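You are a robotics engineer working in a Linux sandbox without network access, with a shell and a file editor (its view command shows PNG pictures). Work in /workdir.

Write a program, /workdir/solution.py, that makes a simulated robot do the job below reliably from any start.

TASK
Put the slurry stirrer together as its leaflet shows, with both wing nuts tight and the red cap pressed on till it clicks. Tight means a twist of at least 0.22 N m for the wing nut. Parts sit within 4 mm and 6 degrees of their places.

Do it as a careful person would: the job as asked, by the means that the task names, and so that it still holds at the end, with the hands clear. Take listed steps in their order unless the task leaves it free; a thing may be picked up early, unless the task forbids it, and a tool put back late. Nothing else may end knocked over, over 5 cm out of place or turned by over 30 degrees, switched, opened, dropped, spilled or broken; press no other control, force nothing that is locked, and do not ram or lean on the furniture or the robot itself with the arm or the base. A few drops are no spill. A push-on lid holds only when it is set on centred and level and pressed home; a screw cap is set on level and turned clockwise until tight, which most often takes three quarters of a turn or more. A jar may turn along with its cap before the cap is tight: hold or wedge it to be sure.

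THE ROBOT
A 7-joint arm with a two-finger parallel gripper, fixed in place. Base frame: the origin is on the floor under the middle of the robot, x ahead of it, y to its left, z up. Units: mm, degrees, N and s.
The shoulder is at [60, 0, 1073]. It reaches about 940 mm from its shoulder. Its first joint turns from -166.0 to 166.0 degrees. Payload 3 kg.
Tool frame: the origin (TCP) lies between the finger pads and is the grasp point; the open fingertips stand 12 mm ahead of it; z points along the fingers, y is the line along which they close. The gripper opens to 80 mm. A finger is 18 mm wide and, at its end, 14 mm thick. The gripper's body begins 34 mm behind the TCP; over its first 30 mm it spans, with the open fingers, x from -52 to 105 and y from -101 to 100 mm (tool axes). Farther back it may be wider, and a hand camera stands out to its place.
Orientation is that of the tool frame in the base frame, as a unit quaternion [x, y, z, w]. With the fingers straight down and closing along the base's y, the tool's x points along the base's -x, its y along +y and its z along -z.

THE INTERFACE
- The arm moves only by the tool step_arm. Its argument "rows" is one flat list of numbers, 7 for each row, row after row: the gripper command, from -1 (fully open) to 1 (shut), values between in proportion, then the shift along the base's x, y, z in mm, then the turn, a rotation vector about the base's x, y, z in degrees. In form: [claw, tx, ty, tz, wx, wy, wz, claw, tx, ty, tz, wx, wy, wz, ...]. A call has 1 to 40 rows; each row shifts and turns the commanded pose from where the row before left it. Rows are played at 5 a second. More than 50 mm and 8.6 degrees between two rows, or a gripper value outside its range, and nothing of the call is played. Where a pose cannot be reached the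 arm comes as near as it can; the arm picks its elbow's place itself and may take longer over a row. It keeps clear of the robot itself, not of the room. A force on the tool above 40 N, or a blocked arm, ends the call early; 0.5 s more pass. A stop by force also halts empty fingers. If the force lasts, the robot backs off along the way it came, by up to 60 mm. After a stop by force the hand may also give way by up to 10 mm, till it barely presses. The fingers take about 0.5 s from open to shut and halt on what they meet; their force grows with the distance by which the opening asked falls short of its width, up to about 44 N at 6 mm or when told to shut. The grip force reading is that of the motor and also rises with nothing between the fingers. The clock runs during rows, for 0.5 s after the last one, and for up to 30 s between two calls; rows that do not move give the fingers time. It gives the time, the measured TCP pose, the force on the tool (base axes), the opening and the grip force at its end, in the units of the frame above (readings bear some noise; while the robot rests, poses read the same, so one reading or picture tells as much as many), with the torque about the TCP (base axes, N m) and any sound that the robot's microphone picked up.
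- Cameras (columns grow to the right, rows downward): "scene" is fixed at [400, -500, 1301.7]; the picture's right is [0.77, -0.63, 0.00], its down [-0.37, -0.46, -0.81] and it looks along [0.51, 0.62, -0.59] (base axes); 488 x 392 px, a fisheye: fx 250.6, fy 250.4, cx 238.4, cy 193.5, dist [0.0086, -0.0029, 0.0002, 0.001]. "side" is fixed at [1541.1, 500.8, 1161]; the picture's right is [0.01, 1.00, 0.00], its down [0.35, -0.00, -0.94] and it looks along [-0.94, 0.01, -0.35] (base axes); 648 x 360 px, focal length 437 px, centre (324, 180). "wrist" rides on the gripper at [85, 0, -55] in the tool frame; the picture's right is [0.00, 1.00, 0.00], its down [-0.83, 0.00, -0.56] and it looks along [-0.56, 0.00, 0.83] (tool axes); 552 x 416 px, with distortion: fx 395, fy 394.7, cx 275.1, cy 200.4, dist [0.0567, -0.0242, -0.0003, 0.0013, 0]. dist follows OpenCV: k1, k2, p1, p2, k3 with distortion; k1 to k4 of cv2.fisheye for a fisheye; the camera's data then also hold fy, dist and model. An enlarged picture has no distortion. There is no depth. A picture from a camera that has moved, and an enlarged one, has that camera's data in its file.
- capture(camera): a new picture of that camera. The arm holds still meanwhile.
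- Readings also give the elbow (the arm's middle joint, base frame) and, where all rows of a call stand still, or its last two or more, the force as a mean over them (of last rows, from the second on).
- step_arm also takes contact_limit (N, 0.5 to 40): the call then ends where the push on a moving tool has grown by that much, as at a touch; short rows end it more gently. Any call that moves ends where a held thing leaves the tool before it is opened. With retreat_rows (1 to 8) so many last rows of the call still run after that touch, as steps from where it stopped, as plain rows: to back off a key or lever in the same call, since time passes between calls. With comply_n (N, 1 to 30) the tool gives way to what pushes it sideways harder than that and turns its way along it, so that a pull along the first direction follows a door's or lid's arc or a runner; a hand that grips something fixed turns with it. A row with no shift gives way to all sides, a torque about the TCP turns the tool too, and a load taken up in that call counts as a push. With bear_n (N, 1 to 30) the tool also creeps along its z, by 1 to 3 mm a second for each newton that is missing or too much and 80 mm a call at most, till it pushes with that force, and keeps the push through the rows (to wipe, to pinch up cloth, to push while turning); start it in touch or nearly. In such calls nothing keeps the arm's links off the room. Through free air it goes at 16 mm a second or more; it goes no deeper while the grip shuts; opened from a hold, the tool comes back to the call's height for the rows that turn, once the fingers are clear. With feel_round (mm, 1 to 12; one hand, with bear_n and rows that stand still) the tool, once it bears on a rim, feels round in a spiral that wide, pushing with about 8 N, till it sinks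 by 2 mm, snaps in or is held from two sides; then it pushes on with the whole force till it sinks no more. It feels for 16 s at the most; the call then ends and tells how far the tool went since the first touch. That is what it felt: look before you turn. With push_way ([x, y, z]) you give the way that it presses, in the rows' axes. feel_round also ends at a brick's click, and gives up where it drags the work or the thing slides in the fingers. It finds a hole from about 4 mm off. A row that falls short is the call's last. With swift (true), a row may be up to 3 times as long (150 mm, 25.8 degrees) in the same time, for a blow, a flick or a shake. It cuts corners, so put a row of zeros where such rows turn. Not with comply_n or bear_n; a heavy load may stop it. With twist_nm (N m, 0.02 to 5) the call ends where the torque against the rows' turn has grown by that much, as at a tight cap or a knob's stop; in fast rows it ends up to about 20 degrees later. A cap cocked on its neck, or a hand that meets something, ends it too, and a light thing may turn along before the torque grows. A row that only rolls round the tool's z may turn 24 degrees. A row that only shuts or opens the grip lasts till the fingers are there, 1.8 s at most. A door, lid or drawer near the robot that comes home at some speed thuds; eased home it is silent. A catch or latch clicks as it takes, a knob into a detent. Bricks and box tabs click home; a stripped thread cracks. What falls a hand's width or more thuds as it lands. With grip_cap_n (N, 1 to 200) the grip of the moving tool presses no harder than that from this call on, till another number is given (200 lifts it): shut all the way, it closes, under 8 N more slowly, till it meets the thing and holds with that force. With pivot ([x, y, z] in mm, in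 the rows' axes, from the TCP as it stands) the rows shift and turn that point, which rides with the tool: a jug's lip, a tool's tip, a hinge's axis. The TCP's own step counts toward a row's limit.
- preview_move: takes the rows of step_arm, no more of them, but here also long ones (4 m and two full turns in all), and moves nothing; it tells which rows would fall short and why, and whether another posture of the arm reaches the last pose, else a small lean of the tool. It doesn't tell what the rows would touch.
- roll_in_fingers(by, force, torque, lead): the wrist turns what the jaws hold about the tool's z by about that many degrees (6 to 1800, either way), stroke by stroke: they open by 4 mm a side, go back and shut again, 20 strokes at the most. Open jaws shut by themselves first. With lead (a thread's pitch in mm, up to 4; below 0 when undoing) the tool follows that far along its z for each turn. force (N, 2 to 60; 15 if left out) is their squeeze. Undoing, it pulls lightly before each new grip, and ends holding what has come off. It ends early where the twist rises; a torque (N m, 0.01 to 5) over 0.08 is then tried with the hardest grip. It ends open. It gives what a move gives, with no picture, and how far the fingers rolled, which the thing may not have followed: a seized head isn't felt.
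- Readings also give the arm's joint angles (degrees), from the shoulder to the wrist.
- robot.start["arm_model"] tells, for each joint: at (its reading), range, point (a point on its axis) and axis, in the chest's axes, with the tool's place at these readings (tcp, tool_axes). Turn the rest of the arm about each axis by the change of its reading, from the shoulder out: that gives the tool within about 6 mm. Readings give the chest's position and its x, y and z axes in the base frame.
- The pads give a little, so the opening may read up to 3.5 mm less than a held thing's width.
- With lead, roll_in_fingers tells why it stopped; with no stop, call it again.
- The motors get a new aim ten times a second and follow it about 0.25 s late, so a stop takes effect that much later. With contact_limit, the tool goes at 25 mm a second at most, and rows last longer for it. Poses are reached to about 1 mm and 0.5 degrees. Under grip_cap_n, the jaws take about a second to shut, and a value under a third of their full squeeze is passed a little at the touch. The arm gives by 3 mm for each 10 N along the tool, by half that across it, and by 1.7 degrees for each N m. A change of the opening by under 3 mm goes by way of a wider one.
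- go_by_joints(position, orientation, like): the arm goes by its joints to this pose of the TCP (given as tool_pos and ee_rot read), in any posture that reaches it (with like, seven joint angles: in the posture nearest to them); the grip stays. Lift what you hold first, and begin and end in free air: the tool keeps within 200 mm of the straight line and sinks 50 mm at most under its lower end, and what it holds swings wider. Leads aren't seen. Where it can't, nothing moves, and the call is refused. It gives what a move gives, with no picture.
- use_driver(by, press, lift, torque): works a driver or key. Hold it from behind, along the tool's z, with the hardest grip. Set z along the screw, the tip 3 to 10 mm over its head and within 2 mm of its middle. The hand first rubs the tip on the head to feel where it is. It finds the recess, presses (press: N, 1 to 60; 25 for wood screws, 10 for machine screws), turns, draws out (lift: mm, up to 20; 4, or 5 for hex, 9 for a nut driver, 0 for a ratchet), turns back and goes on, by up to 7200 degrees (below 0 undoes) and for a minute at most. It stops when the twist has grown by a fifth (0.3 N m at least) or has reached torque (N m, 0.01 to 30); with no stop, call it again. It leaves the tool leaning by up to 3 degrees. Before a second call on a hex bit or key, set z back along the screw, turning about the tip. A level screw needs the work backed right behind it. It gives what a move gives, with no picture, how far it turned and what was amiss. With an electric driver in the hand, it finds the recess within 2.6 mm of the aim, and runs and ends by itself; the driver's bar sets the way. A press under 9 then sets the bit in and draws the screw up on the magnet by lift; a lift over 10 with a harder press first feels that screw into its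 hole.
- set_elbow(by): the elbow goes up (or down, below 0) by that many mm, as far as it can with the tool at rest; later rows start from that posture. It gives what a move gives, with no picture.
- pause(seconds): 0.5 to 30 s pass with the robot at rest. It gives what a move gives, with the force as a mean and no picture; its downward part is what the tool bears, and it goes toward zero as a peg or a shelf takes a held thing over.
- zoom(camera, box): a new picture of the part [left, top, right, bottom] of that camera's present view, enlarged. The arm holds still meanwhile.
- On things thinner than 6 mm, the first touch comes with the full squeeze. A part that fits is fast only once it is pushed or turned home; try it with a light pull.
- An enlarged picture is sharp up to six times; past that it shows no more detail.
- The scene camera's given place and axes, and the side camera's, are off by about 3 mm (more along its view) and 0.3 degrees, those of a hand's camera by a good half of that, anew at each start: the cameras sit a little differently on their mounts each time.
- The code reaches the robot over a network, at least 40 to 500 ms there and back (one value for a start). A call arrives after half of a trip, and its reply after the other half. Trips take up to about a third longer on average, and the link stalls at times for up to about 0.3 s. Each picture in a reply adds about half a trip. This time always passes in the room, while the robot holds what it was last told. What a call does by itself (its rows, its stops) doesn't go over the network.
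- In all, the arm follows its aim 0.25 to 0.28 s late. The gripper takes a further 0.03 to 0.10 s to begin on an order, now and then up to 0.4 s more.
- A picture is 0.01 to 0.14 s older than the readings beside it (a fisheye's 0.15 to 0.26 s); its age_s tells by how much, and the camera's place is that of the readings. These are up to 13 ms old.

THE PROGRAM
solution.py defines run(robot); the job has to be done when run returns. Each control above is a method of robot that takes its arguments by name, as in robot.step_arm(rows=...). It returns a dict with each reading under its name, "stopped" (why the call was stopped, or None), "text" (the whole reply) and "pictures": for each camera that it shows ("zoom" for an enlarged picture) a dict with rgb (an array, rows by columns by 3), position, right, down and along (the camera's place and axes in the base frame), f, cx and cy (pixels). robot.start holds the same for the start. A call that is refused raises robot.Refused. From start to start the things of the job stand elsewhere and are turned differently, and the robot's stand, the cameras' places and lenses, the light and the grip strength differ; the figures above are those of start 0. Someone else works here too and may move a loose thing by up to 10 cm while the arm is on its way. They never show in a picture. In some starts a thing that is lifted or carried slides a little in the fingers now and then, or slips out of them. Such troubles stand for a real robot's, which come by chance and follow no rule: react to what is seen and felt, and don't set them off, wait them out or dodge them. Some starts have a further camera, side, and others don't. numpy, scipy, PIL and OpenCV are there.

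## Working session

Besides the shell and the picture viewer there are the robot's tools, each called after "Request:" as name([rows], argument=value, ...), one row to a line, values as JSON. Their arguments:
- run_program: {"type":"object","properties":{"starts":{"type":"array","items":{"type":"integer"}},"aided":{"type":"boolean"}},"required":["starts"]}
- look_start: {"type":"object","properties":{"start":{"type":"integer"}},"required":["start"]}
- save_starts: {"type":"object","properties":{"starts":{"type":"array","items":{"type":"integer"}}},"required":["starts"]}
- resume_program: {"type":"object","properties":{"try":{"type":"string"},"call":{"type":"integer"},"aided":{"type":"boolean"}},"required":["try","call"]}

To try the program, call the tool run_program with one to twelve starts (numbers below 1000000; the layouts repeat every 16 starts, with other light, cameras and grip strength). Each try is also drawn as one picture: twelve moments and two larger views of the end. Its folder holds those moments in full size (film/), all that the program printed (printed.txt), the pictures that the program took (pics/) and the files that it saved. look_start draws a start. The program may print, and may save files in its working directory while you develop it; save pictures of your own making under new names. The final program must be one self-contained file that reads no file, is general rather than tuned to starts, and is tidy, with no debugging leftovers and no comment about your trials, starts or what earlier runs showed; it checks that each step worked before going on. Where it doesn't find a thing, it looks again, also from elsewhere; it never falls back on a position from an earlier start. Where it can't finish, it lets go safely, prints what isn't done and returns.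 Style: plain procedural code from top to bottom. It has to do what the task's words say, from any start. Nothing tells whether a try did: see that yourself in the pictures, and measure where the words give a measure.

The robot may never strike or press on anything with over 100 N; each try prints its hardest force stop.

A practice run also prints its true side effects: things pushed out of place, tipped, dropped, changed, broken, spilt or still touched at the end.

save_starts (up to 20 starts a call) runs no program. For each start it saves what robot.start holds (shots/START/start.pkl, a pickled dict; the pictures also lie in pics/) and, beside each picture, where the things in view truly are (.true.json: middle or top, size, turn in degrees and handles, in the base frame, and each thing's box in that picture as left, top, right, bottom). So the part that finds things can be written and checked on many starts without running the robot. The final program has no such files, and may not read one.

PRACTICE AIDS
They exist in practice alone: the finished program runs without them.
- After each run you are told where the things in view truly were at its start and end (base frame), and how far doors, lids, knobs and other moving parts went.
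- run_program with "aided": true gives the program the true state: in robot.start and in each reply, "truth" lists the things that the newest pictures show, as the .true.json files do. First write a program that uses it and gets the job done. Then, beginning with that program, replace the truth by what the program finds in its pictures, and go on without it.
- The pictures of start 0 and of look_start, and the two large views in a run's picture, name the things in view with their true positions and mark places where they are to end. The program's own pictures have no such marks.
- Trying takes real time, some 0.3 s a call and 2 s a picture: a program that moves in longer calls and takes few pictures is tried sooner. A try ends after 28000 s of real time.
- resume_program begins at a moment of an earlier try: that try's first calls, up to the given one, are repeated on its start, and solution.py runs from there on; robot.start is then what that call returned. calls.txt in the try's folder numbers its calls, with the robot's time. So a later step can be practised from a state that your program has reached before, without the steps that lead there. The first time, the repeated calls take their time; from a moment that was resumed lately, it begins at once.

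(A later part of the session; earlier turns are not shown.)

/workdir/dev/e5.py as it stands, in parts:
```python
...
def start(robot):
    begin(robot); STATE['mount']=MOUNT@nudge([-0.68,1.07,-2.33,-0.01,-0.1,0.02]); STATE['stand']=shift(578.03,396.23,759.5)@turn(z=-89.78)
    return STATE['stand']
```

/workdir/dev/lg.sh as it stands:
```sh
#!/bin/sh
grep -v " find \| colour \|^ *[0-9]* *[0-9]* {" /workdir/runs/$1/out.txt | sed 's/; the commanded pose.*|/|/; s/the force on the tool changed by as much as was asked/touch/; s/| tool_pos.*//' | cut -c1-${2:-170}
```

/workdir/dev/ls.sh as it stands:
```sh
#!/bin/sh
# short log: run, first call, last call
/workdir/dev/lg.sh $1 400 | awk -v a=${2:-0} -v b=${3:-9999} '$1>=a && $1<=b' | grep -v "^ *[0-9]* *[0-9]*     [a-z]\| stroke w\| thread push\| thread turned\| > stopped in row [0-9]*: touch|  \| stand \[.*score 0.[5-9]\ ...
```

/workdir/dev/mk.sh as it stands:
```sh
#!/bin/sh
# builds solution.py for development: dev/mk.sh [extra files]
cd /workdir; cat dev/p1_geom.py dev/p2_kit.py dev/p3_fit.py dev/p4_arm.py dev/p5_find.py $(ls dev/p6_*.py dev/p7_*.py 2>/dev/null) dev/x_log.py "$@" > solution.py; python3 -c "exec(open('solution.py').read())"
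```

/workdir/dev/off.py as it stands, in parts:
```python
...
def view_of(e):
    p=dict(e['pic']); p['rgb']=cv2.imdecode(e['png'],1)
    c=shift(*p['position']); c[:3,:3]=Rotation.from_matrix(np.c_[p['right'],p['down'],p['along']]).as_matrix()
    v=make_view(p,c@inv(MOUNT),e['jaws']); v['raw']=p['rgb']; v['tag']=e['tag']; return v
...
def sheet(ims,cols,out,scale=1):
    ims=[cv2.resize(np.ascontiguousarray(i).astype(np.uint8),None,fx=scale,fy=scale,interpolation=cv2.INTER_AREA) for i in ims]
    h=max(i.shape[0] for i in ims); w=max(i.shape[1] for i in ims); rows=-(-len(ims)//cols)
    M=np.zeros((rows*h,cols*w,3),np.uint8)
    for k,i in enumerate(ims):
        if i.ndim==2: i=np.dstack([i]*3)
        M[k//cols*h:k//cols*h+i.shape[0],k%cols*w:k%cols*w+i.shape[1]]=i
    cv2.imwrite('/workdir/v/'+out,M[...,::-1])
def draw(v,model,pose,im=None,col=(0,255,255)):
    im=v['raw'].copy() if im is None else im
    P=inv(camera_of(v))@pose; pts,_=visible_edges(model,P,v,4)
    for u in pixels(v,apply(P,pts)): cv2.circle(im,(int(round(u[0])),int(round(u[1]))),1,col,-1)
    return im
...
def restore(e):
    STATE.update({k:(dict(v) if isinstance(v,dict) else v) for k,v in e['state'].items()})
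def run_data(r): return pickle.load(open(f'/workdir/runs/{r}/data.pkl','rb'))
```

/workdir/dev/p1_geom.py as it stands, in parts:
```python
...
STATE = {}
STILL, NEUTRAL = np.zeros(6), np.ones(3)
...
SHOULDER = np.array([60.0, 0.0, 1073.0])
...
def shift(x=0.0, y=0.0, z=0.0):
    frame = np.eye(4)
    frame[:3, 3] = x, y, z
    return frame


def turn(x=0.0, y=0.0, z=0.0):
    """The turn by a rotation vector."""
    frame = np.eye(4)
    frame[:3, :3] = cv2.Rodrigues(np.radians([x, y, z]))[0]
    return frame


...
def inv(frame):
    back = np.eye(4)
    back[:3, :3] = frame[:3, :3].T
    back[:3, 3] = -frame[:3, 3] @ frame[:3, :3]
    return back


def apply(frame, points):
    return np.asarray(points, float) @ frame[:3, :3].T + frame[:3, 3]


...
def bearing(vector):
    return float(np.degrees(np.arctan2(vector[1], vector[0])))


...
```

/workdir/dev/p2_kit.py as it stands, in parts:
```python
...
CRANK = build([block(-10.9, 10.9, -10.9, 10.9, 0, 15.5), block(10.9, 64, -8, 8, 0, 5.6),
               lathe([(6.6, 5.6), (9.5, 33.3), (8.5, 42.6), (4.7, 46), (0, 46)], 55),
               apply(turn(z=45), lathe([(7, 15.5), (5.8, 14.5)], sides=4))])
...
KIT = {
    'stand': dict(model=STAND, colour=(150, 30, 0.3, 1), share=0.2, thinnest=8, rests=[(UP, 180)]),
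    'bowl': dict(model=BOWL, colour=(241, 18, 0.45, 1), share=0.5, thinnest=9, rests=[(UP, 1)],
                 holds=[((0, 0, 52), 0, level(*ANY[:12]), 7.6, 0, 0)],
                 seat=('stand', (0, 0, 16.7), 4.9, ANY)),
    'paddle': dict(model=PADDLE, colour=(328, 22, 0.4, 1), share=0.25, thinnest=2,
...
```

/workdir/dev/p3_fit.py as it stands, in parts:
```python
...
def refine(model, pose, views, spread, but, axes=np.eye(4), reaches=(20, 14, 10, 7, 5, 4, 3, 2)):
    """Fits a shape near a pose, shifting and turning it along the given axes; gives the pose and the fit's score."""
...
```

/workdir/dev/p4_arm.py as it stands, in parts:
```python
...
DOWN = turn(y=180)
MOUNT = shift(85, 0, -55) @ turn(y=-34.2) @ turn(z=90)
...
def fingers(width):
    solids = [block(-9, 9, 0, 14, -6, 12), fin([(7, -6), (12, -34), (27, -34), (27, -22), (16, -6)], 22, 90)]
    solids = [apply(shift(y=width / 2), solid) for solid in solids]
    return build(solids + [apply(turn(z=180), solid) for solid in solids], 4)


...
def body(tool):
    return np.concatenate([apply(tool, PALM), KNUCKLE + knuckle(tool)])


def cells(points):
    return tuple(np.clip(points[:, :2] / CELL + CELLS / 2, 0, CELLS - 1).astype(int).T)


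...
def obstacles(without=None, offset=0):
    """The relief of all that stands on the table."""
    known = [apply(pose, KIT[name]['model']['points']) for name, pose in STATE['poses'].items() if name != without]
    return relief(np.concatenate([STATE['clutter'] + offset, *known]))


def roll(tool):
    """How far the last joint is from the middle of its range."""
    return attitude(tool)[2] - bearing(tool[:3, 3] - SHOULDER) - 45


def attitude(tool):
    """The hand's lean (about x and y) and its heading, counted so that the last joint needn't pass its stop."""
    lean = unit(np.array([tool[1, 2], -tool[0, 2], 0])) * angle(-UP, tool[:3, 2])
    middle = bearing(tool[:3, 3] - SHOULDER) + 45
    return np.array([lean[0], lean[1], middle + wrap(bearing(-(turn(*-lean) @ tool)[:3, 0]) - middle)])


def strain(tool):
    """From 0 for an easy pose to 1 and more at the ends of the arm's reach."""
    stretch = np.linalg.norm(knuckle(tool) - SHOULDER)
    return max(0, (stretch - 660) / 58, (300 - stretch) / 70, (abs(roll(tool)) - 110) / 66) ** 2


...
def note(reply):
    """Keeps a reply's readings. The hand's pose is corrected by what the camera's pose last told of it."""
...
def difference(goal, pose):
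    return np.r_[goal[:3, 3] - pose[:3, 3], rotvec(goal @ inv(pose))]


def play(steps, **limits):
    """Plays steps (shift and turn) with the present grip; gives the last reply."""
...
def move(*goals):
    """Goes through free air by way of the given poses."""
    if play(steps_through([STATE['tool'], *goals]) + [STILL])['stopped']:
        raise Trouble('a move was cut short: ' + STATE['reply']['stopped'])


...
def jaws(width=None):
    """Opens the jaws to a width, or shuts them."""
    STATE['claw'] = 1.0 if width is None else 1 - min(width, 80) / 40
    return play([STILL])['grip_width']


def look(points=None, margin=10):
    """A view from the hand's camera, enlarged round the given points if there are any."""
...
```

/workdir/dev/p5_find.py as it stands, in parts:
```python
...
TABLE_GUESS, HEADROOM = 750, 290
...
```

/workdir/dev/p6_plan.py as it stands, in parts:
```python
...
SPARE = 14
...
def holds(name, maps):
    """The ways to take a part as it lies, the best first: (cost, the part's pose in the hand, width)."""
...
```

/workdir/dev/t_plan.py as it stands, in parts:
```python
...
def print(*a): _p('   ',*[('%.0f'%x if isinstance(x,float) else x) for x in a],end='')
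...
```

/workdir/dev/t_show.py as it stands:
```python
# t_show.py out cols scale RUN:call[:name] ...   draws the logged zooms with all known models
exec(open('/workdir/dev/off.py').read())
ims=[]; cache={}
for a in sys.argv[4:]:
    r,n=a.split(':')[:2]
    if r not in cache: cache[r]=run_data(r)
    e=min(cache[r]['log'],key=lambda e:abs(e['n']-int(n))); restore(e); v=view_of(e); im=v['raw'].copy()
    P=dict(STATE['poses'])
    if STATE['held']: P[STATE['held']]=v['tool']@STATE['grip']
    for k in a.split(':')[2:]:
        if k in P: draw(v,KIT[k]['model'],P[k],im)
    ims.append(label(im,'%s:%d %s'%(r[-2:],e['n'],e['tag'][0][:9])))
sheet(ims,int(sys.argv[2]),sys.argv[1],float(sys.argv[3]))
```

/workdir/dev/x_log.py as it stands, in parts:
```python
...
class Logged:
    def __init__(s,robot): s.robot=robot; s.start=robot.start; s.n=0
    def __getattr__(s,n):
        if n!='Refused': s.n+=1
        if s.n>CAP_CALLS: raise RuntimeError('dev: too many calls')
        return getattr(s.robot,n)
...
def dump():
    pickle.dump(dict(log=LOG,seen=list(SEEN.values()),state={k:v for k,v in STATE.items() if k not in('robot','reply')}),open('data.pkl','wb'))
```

View /workdir/v/a.png

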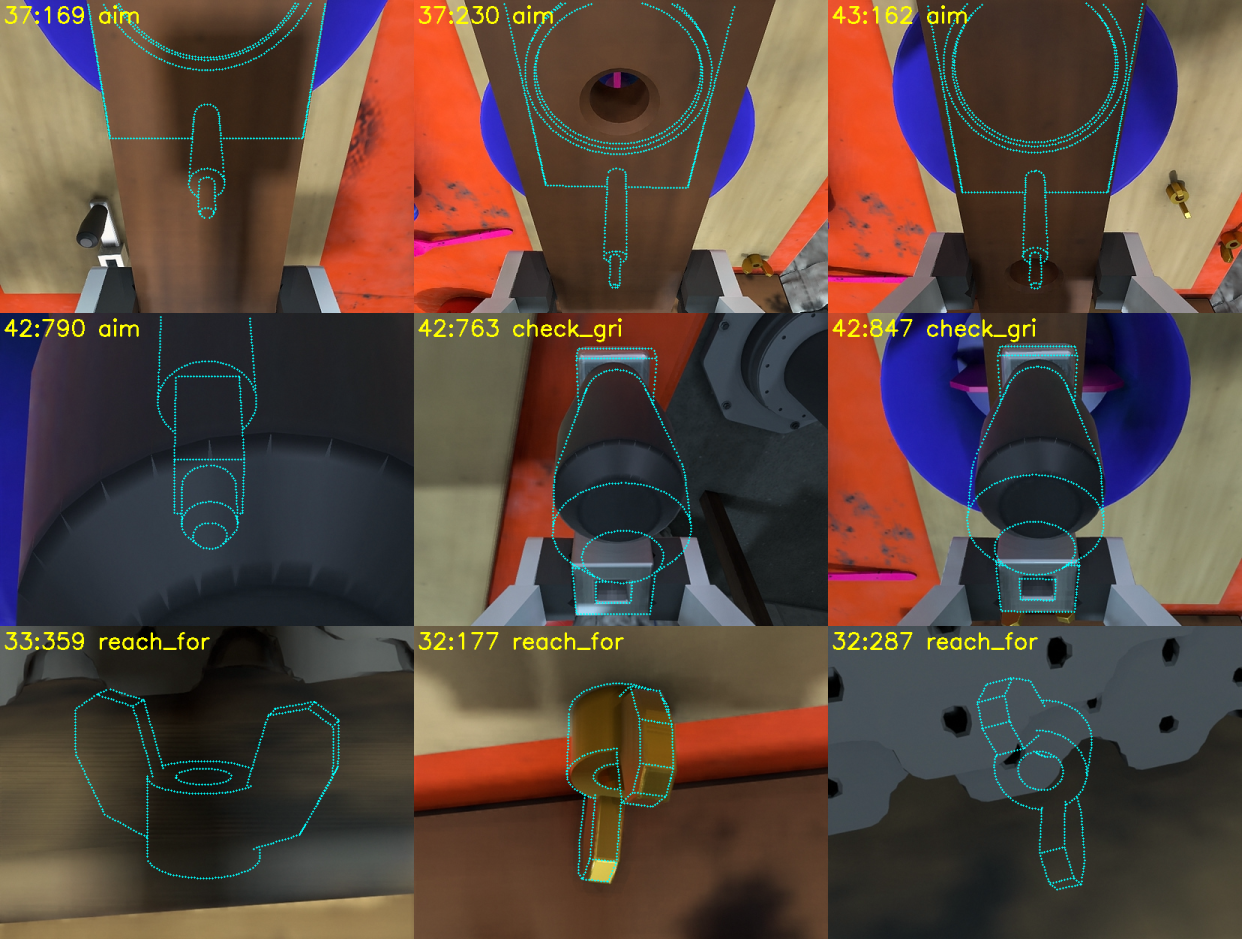

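```bash
cd /workdir; cat > /tmp/d2.py <<'EOF'
exec(open('/workdir/dev/off.py').read())
d=run_data('021_start42'); ims=[]
for n in (763,786,844,847):
    e=min(d['log'],key=lambda e:abs(e['n']-n)); restore(e); v=view_of(e); g=STATE['grip']; R=[]
    for a in range(-25,26,5):
        p=v['tool']@shift(z=6)@turn(y=a)@shift(z=-6)@g
        q,s=refine(CRANK,p,[v],(3,2,3,3,8,5),['crank'],v['tool']); R.append((s,a,q))
    print(n,[(a,round(s,2)) for s,a,q in R]); s,a,q=max(R,key=lambda r:r[0]); print(difference(inv(v['tool'])@q,g))
    ims.append(draw(v,CRANK,q))
sheet(ims,4,'a.png',0.6)
EOF
python3 /tmp/d2.py
```

```text
763 [(-25, 0.19), (-20, 0.17), (-15, 0.22), (-10, 0.28), (-5, 0.46), (0, 0.24), (5, 0.19), (10, 0.19), (15, 0.1), (20, 0.16), (25, 0.19)]
[-0.3  -0.61  0.03  0.42 -4.21  0.04]
786 [(-25, 0.13), (-20, 0.18), (-15, 0.21), (-10, 0.21), (-5, 0.24), (0, 0.45), (5, 0.2), (10, 0.18), (15, 0.18), (20, 0.12), (25, 0.19)]
[ 0.3  -1.   -0.19  0.62 -0.39  0.49]
844 [(-25, 0.16), (-20, 0.16), (-15, 0.2), (-10, 0.2), (-5, 0.24), (0, 0.46), (5, 0.26), (10, 0.16), (15, 0.21), (20, 0.13), (25, 0.17)]
[-0.63  1.76 -0.22 -0.96 -0.23 -0.66]
847 [(-25, 0.18), (-20, 0.2), (-15, 0.23), (-10, 0.3), (-5, 0.49), (0, 0.27), (5, 0.2), (10, 0.21), (15, 0.21), (20, 0.11), (25, 0.16)]
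[-0.16 -0.26  0.25  0.67 -3.58  0.4 ]
```

View /workdir/v/a.png

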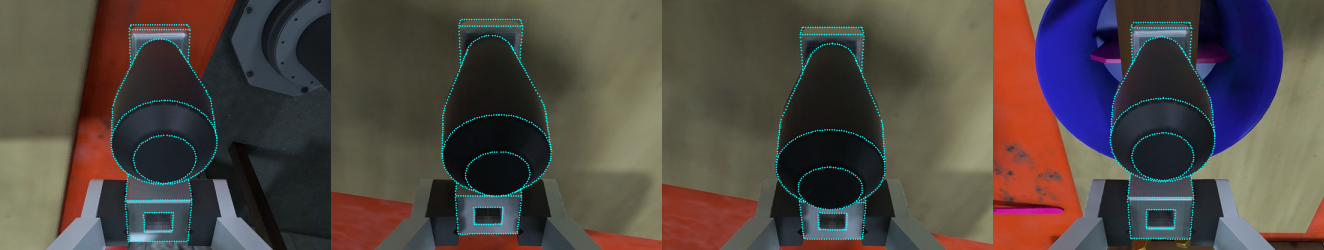

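```bash
cd /workdir; dev/lg.sh 021_start33 250 | awk '$1>=455 && $1<=456 || $1==500'; dev/lg.sh 021_start41 330 | grep preview | sed -n '1p;5p;60p'; cat > dev/e10.py <<'EOF'
def run(robot):
    STATE.update(robot=robot, mount=MOUNT, bias=np.zeros(6), gains=NEUTRAL, claw=-1.0, held=None, poses={}, seats={},
                 clutter=np.zeros((0, 3)), floor=TABLE_GUESS, flats=[], failed=[], heard='')
    note(robot.start)
    P=builtins.print
    def rep(t):
        r=STATE['reply']; P(t,'t',r['time_s'],attitude(STATE['tool']).round(),'az %.0f roll %.0f'%(bearing(STATE['tool'][:3,3]-SHOULDER),roll(STATE['tool'])),r['tool_pos'],r['joint angles'],r['elbow'],r['stopped'])
    rep('start')
    P([(j['at'],j['range']) for j in robot.start['arm_model']['joints']] if 'arm_model' in robot.start and 'joints' in robot.start['arm_model'] else robot.start.get('arm_model'))
    r=STATE['reply']; q=list(r['joint angles']); az=bearing(STATE['tool'][:3,3]-SHOULDER)
    try:
        note(robot.go_by_joints(position=r['tool_pos'],orientation=r['ee_rot'],like=[az,10,0,q[3],0,q[5],-45-roll(STATE['tool'])])); rep('joints'); P(STATE['reply']['text'][:300])
    except robot.Refused as e: P('refused',e)
    def at(p,a): return shift(*p)@turn(a[0],a[1])@turn(z=a[2])@DOWN
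    for p,a in (([590,510,950],[0,0,165]),([515,365,930],[10,-46,193]),([515,365,830],[10,-46,193]),([515,365,1050],[10,-46,193]),([480,340,1100],[0,-20,60]),([590,510,950],[0,0,165])):
        move(at(p,a)); rep('moved')
    note(robot.set_elbow(by=300)); rep('elbow')
EOF
dev/mk.sh dev/e10.py
```

```text
 456  874    > stopped in row 19: touch|  [-0.1, 0.2, -0.2] 56.10
 456  874 The second nut: something was in the way.
 500  973    > stopped in row 21: touch|  [-1.4, 0.2, 0.2] 55.80
 500  973 The second nut: something was in the way.
 570  946    preview [ -1.01   3.52 242.6 ] would fall short: row 5, 6, 7, 8, 9, 10 (row 5: joint 1 at its end (1 is at the shoulder); short by 13.0 mm and 3.0 degrees; another posture of the arm reaches the last pose)
 576  946    preview [ -2.53  12.34 113.2 ] would fall short: row 4, 5, 6 (row 4: joint 1 at its end (1 is at the shoulder); short by 4.0 mm and 0.0 degrees; another posture of the arm reaches the last pose)
 718 1052    preview [ -0.    -0.   224.85] would fall short: row 1, 2, 3, 4 (row 1: joint 1 at its end (1 is at the shoulder); short by 14.0 mm and 2.0 degrees; another posture of the arm reaches the last pose)
```

Request:
resume_program(try="runs/021_start42", call=312, aided=true)

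```text
start 42: the program ran to its end; ended at 552 s after 8 calls; force stops 0; side effects: none; picture: runs/022_start42/film.png
truly, at the start (base frame, mm): small stirrer bowl middle [365.0, 742.0, 795.0], turned -45.0 degrees; stirrer paddle middle [693.0, 468.0, 820.0], turned -137.0 degrees; bridge bar middle [412.0, 476.0, 766.0], turned -43.0 degrees; crank middle [434.0, 320.0, 773.0], turned -29.0 degrees; wing nut middle [319.0, 616.0, 772.0], turned 42.0 degrees; wing nut middle [217.0, 534.0, 759.0], turned -25.0 degrees; shaft cap middle [363.0, 390.0, 759.0], turned 1.0 degrees; plywood work board middle [483.0, 547.0, 754.0], turned -45.0 degrees; stirrer stand middle [518.0, 582.0, 819.0], turned -45.0 degrees
truly, at the end (base frame, mm): small stirrer bowl middle [518.0, 583.0, 807.0], turned -30.0 degrees; stirrer paddle middle [517.0, 583.0, 836.0], turned 135.0 degrees; bridge bar middle [517.0, 583.0, 863.0], turned -45.0 degrees; crank middle [434.0, 320.0, 773.0], turned -29.0 degrees; wing nut middle [445.0, 654.0, 883.0], turned 60.0 degrees; wing nut middle [516.0, 363.0, 772.0], turned 120.0 degrees; shaft cap middle [363.0, 390.0, 759.0], turned 1.0 degrees; stirrer stand middle [517.0, 582.0, 819.0], turned -45.0 degrees; plywood work board middle [483.0, 546.0, 754.0], turned -45.0 degrees
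start t 529.5 [  2. -10. 195.] az 35 roll 115 [611.7, 389.8, 1082.0] [161.6, -35.1, -111.4, 94.5, -40.8, 66.9, -136.4] [281.0, 9.3, 1315.5] None
{'at': [45.75, -14.83, 0.21, 137.43, 0.06, 57.39, 45.93], 'range': [[-164.0, 164.0], [-99.0, 99.0], [-164.0, 164.0], [6.0, 174.0], [-164.0, 164.0], [-33.0, 179.0], [-209.0, 119.0]], 'point': [[60.0, 0.0, 0.0], [60.0, 0.0, 0.0], [3.6, -57.9, 305.5], [59.0, -0.6, 326.6], [314.9, 263.8, 189.2], [314.9, 263.8, 189.2], [376.1, 327.0, 82.2]], 'axis': [[0.0, 0.0, 1.0], [-0.7163, 0.6977, 0.0], [-0.1786, -0.1833, 0.9667], [-0.7189, 0.6952, -0.001], [0.5859, 0.6052, -0.5389], [-0.7185, 0.6956, -0.0001], [0.0001, 0.0, -1.0]], 'slides': [False, False, False, False, False, False, False], 'tcp': [376.1, 327.0, -17.8], 'tool_axes': [[-1.0, -0.0001, -0.0001], [-0.0001, 1.0, 0.0], [0.0001, 0.0, -1.0]]}
joints t 534.0 [  2. -10. 195.] az 35 roll 115 [611.7, 389.5, 1081.9] [28.6, 17.1, 8.5, 96.8, -7.7, 57.4, -154.8] [203.9, 93.1, 1353.2] None
time_s: 534.0
tool_pos: [611.7, 389.5, 1081.9]
ee_rot: [0.988, 0.13, 0.086, -0.008]
ft_force: [0.4, -0.3, -0.4]
ft_torque: [0.0, -0.01, -0.01]
grip_width: 79.7
gripper_force: 0.0
joint angles: [28.6, 17.1, 8.5, 96.8, -7.7, 57.4, -154.8]
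elbow: [203.9, 93.1, 1353.2]
chest position: [-0.1, -0.1, 1073.
moved t 536.0 [  0.   0. 165.] az 44 roll 76 [588.9, 510.8, 949.2] [38.4, 40.8, 7.6, 76.7, -5.3, 62.7, -118.5] [261.8, 173.6, 1258.1] None
moved t 538.9 [ 10. -46. 193.] az 39 roll 109 [514.9, 364.5, 931.7] [66.2, 14.4, -30.1, 128.7, -109.2, 13.2, -48.7] [158.1, 116.7, 1361.6] None
moved t 540.3 [ 10. -46. 193.] az 39 roll 109 [513.2, 366.2, 831.4] [61.6, 28.3, -22.7, 123.0, -128.4, 16.7, -23.0] [191.8, 175.3, 1315.1] None
moved t 542.1 [ 10. -46. 193.] az 38 roll 110 [518.7, 361.4, 1047.3] [66.9, -1.6, -30.4, 133.5, -79.7, 18.7, -84.9] [122.5, 42.0, 1391.0] None
moved t 547.2 [  0. -20.  60.] az 39 roll -24 [480.0, 342.5, 1100.7] [68.1, -10.1, -24.9, 128.9, -24.3, 47.7, -2.3] [99.4, 3.7, 1397.8] None
moved t 551.3 [  0.  -0. 165.] az 44 roll 76 [590.7, 511.0, 950.5] [52.1, 41.3, -11.4, 76.2, 8.5, 63.2, -125.6] [238.0, 206.2, 1253.8] None
elbow t 552.3 [  0.  -0. 165.] az 44 roll 76 [590.9, 510.9, 951.0] [52.1, 41.3, -11.4, 76.2, 8.5, 63.2, -125.5] [240.1, 201.3, 1254.5] None
```

```bash
cd /workdir
cat > dev/e11.py <<'EOF'
def run(robot):
    STATE.update(robot=Logged(robot), mount=MOUNT, bias=np.zeros(6), gains=NEUTRAL, claw=1-32/40, held=None, poses={}, seats={},
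                 clutter=np.zeros((0, 3)), floor=TABLE_GUESS, flats=[], failed=[], heard='')
    note(robot.start)
    P=builtins.print
    def rep(t):
        r=STATE['reply']; P(t,'t',r['time_s'],r['tool_pos'],r['grip_width'],r['gripper_force'],r['ft_force'],r['stopped'])
        look(apply(STATE['tool'],[[0,0,5]]),30)
    rep('start'); jaws(); rep('shut'); play([STILL]*3); rep('wait')
    for k in range(3): play([[0,0,3,0,0,0],STILL]); rep('lift')
    dump()
EOF
dev/mk.sh dev/e11.py
```

```text
(no output)
```

Request:
resume_program(try="runs/021_start32", call=179, aided=true)

```text
start 32: the program crashed; ended at 404 s after 0 calls; force stops 0; side effects: none; picture: runs/023_start32/film.png
truly, at the start (base frame, mm): small stirrer bowl middle [330.0, 778.0, 795.0], turned -45.0 degrees; stirrer paddle middle [681.0, 504.0, 820.0], turned -40.0 degrees; bridge bar middle [377.0, 511.0, 766.0], turned -43.0 degrees; crank middle [593.0, 237.0, 773.0], turned -174.0 degrees; wing nut middle [156.0, 720.0, 772.0], turned 108.0 degrees; wing nut middle [110.0, 654.0, 763.0], turned 165.0 degrees; shaft cap middle [370.0, 379.0, 759.0], turned -88.0 degrees; plywood work board middle [448.0, 582.0, 754.0], turned -45.0 degrees; stirrer stand middle [483.0, 617.0, 819.0], turned -45.0 degrees
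truly, at the end (base frame, mm): small stirrer bowl middle [484.0, 619.0, 807.0], turned -30.0 degrees; stirrer paddle middle [484.0, 618.0, 836.0], turned 45.0 degrees; bridge bar middle [484.0, 617.0, 863.0], turned 135.0 degrees; crank middle [593.0, 237.0, 773.0], turned -174.0 degrees; wing nut middle [156.0, 720.0, 772.0], turned 108.0 degrees; wing nut middle [110.0, 654.0, 763.0], turned 165.0 degrees; shaft cap middle [370.0, 379.0, 759.0], turned -88.0 degrees; low brown carton middle [112.0, 925.0, 797.0], turned 135.0 degrees; plywood work board middle [448.0, 582.0, 754.0], turned -45.0 degrees; stirrer stand middle [483.0, 617.0, 819.0], turned -45.0 degrees
start t 404.2 [157.0, 717.1, 775.9] 32.0 0.2 [-0.8, -0.1, 1.4] None
Traceback (most recent call last):
  File "solution.py", line 1334, in run
    rep('start'); jaws(); rep('shut'); play([STILL]*3); rep('wait')
    ~~~^^^^^^^^^
  File "solution.py", line 1333, in rep
    look(apply(STATE['tool'],[[0,0,5]]),30)
    ~~~~^^^^^^^^^^^^^^^^^^^^^^^^^^^^^^^^^^^
  File "solution.py", line 517, in look
    lens = STATE['robot'].start['pictures']['wrist']
           ~~~~~~~~~~~~~~~~~~~~~~~~~~~~~~~~^^^^^^^^^
KeyError: 'wrist'
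```

```bash
cd /workdir; python3 - <<'EOF'
p='/workdir/dev/x_log.py'; s=open(p).read()
s=s.replace("    def __init__(s,robot): s.robot=robot; s.start=robot.start; s.n=0\n","""    def __init__(s,robot):
        s.robot=robot; s.start=robot.start; s.n=0
        if 'wrist' not in (s.start.get('pictures') or {}): s.start=dict(s.start,pictures=robot.capture(camera='wrist')['pictures'])
""")
open(p,'w').write(s)
EOF
dev/mk.sh dev/e11.py
```

```text
(no output)
```

Request:
resume_program(try="runs/021_start32", call=179, aided=true)

```text
start 32: the program ran to its end; ended at 416 s after 12 calls; force stops 0; side effects: stir nut is still touched; picture: runs/024_start32/film.png
truly, at the start (base frame, mm): small stirrer bowl middle [330.0, 778.0, 795.0], turned -45.0 degrees; stirrer paddle middle [681.0, 504.0, 820.0], turned -40.0 degrees; bridge bar middle [377.0, 511.0, 766.0], turned -43.0 degrees; crank middle [593.0, 237.0, 773.0], turned -174.0 degrees; wing nut middle [156.0, 720.0, 772.0], turned 108.0 degrees; wing nut middle [110.0, 654.0, 763.0], turned 165.0 degrees; shaft cap middle [370.0, 379.0, 759.0], turned -88.0 degrees; plywood work board middle [448.0, 582.0, 754.0], turned -45.0 degrees; stirrer stand middle [483.0, 617.0, 819.0], turned -45.0 degrees
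truly, at the end (base frame, mm): small stirrer bowl middle [484.0, 619.0, 807.0], turned -30.0 degrees; stirrer paddle middle [484.0, 618.0, 836.0], turned 45.0 degrees; bridge bar middle [484.0, 617.0, 863.0], turned 135.0 degrees; crank middle [593.0, 237.0, 773.0], turned -174.0 degrees; wing nut middle [155.0, 720.0, 781.0], turned 103.0 degrees; shaft cap middle [370.0, 379.0, 759.0], turned -88.0 degrees; low brown carton middle [112.0, 925.0, 797.0], turned 135.0 degrees; plywood work board middle [448.0, 582.0, 754.0], turned -45.0 degrees; stirrer stand middle [483.0, 617.0, 819.0], turned -45.0 degrees
start t 404.2 [157.0, 717.1, 775.9] 32.0 0.2 [-0.8, -0.1, 1.4] None
shut t 406.9 [157.1, 717.0, 775.6] 16.4 27.2 [0.1, -0.2, -0.6] None
wait t 409.2 [157.1, 717.0, 775.6] 16.2 27.2 [-0.2, -0.3, 0.4] None
lift t 411.3 [157.0, 717.1, 778.5] 16.2 26.8 [-0.2, 0.5, -0.4] None
lift t 413.4 [157.2, 717.1, 781.7] 16.2 27.3 [0.3, -0.7, 0.2] None
lift t 415.4 [157.2, 717.1, 784.5] 16.2 27.5 [0.6, 0.6, -0.3] None
```

```bash
cd /workdir; python3 - <<'EOF'
exec(open('/workdir/dev/off.py').read())
d=run_data('024_start32')
sheet([view_of(e)['raw'] for e in d['log']],3,'a.png',0.7)
for e in d['log']: print([t for t in e['truth'] if 'nut' in t['name']][:1])
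EOF
```

```text
[{'name': 'wing nut', 'centre': [156.0, 720.0, 772.0], 'size': [42.0, 18.0, 26.0], 'yaw': 108.0, 'tilt': 0, 'foot_top_z': [759.0, 785.0]}]
[{'name': 'wing nut', 'centre': [155.0, 720.0, 772.0], 'size': [42.0, 18.0, 26.0], 'yaw': 103.0, 'tilt': 1, 'foot_top_z': [759.0, 786.0]}]
[{'name': 'wing nut', 'centre': [155.0, 720.0, 772.0], 'size': [42.0, 18.0, 26.0], 'yaw': 103.0, 'tilt': 1, 'foot_top_z': [759.0, 786.0]}]
[{'name': 'wing nut', 'centre': [155.0, 720.0, 775.0], 'size': [42.0, 18.0, 26.0], 'yaw': 103.0, 'tilt': 1, 'foot_top_z': [762.0, 788.0]}]
[{'name': 'wing nut', 'centre': [155.0, 720.0, 778.0], 'size': [42.0, 18.0, 26.0], 'yaw': 103.0, 'tilt': 1, 'foot_top_z': [765.0, 791.0]}]
[{'name': 'wing nut', 'centre': [155.0, 720.0, 781.0], 'size': [42.0, 18.0, 26.0], 'yaw': 103.0, 'tilt': 1, 'foot_top_z': [768.0, 794.0]}]
```

View /workdir/v/a.png

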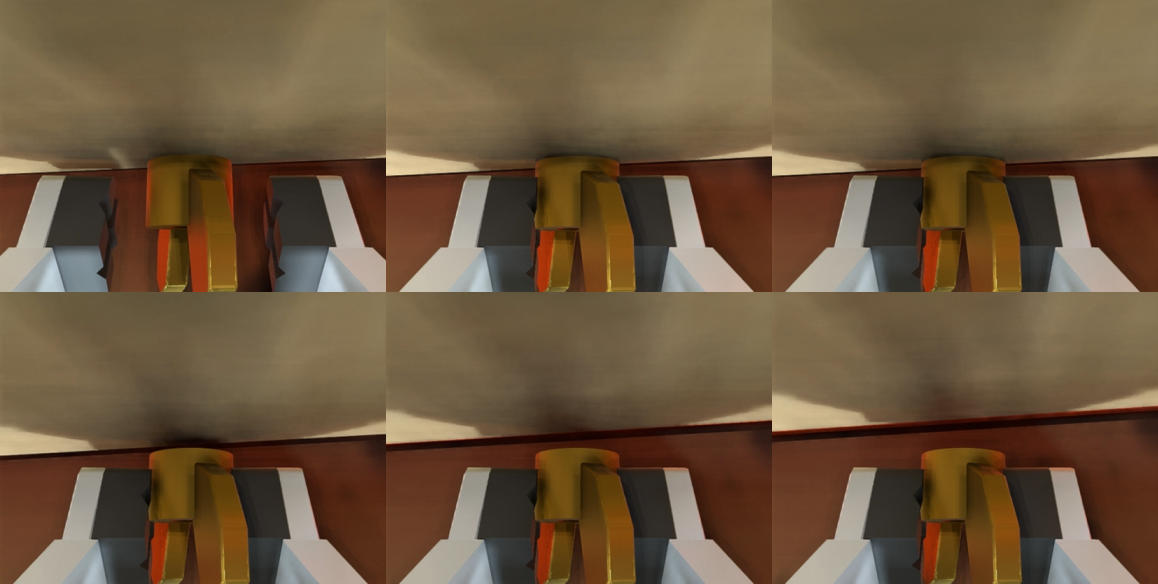

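```bash
cd /workdir; cat > dev/t_hold2.py <<'EOF'
# t_hold2.py RUN call name rows doubt
exec(open('/workdir/dev/off.py').read())
d=run_data(sys.argv[1]); STATE.update(d['state']); e=min(d['log'],key=lambda e:abs(e['n']-int(sys.argv[2]))); restore(e); STATE['failed']=[]
name=sys.argv[3]; P=STATE['poses']; S=P['stand']; print((inv(S)@P[name]).round(2))
maps=obstacles(name,S[:3,0]*-float(sys.argv[5])); STATE['taken']=P[name]
real=burden
def burden(tool,width,maps): return 0
H=holds(name,maps); burden=real
rows=[]
for cost,grip,width in H:
    t=P[name]@inv(grip); b=body(t); h=maps[2][cells(b)]; k=np.argmax(h-b[:,2]); f=apply(t,fingers(round(width+SPARE))['points'])
    pen=(h-b[:,2])[k]; fp=(maps[2][cells(f)]-f[:,2]).max()
    rows.append((max(pen,fp,STATE['floor']+3-b[:,2].min()),'c%.0f w%.0f'%(cost,width),inv(grip)[:3,3].round(),'att',attitude(t).round(),'roll %.0f pen %.0f at'%(roll(t),pen),apply(inv(t),b[k]).round(),apply(inv(S),b[k]).round(),'fing %.0f low %.0f strain %.2f'%(fp,b[:,2].min()-STATE['floor'],strain(t))))
for r in sorted(rows,key=lambda r:r[0])[:int(sys.argv[4])]: print('%.0f'%r[0],*r[1:])
C=apply(inv(S),STATE['clutter']); im=np.zeros((500,900,3),np.uint8)
for q in C[np.argsort(C[:,2])]:
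    cv2.circle(im,(int(450+q[0]),int(200-q[1])),1,tuple(int(c) for c in cv2.applyColorMap(np.uint8([[np.clip(q[2]*1.7,0,255)]]),cv2.COLORMAP_JET)[0,0]),-1)
for k,p in P.items():
    for q in apply(inv(S)@p,KIT[k]['model']['points'][::7]): cv2.circle(im,(int(450+q[0]),int(200-q[1])),0,(255,255,255),-1)
cv2.line(im,(450-345,0),(450-345,500),(255,0,255),1)
cv2.imwrite(f'/workdir/v/cl.png',im)
EOF
python3 dev/t_hold2.py 021_start32 287 "first nut" 10 4 | cut -c1-200; python3 dev/t_show.py a.png 3 0.6 021_start32:277 021_start32:279 021_start32:280; python3 -c "
import cv2,numpy as np
a=cv2.imread('/workdir/v/a.png'); b=cv2.imread('/workdir/v/cl.png'); b=np.pad(b,((0,0),(0,a.shape[1]-b.shape[1]),(0,0))); cv2.imwrite('/workdir/v/a.png',np.r_[a,b])"
```

```text
[[  -0.95    0.3    -0.08 -321.72]
 [  -0.25   -0.89   -0.38 -172.85]
 [  -0.19   -0.35    0.92   -5.68]
 [   0.      0.      0.      1.  ]]
8 c29 w18 [-2. -2. 21.] att [ 18. -14. -42.] roll -171 pen 8 at [ 26. -12. -60.] [-344. -214.   67.] fing -749 low 7 strain 0.87
24 c29 w18 [-2. -2. 21.] att [ 18. -14. 138.] roll 9 pen 24 at [-31.  17. -47.] [-350. -214.   53.] fing -749 low 7 strain 0.00
80 c14 w42 [-1. -1. 24.] att [ 24. -14. 240.] roll 110 pen 44 at [-20. -37. -34.] [-350. -223.   37.] fing 80 low 33 strain 0.00
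80 c14 w42 [-1. -1. 24.] att [ 24. -14.  60.] roll -70 pen 44 at [ 20.  37. -34.] [-350. -223.   37.] fing 80 low 15 strain 0.00
81 c20 w42 [-1. -3. 23.] att [-40.  24.  60.] roll -70 pen 74 at [-53.   7. -47.] [-348. -112.   10.] fing 81 low 10 strain 6.31
81 c17 w42 [-1. -1. 24.] att [ 31. -18. 240.] roll 110 pen 49 at [-20. -37. -34.] [-350. -225.   33.] fing 81 low 24 strain 0.00
81 c17 w42 [-1. -1. 24.] att [ 31. -18.  60.] roll -70 pen 49 at [ 20.  37. -34.] [-350. -225.   33.] fing 81 low 1 strain 0.00
82 c29 w42 [-2. -3. 22.] att [ 18. -10. 240.] roll 110 pen 40 at [-20. -37. -34.] [-351. -218.   41.] fing 82 low 41 strain 0.00
82 c29 w42 [-2. -3. 22.] att [ 18. -10.  60.] roll -70 pen 40 at [ 20.  37. -34.] [-351. -218.   41.] fing 82 low 29 strain 0.00
82 c12 w42 [-1. -1. 23.] att [ 18. -10. 240.] roll 110 pen 41 at [-20. -37. -34.] [-351. -220.   41.] fing 82 low 41 strain 0.00
```

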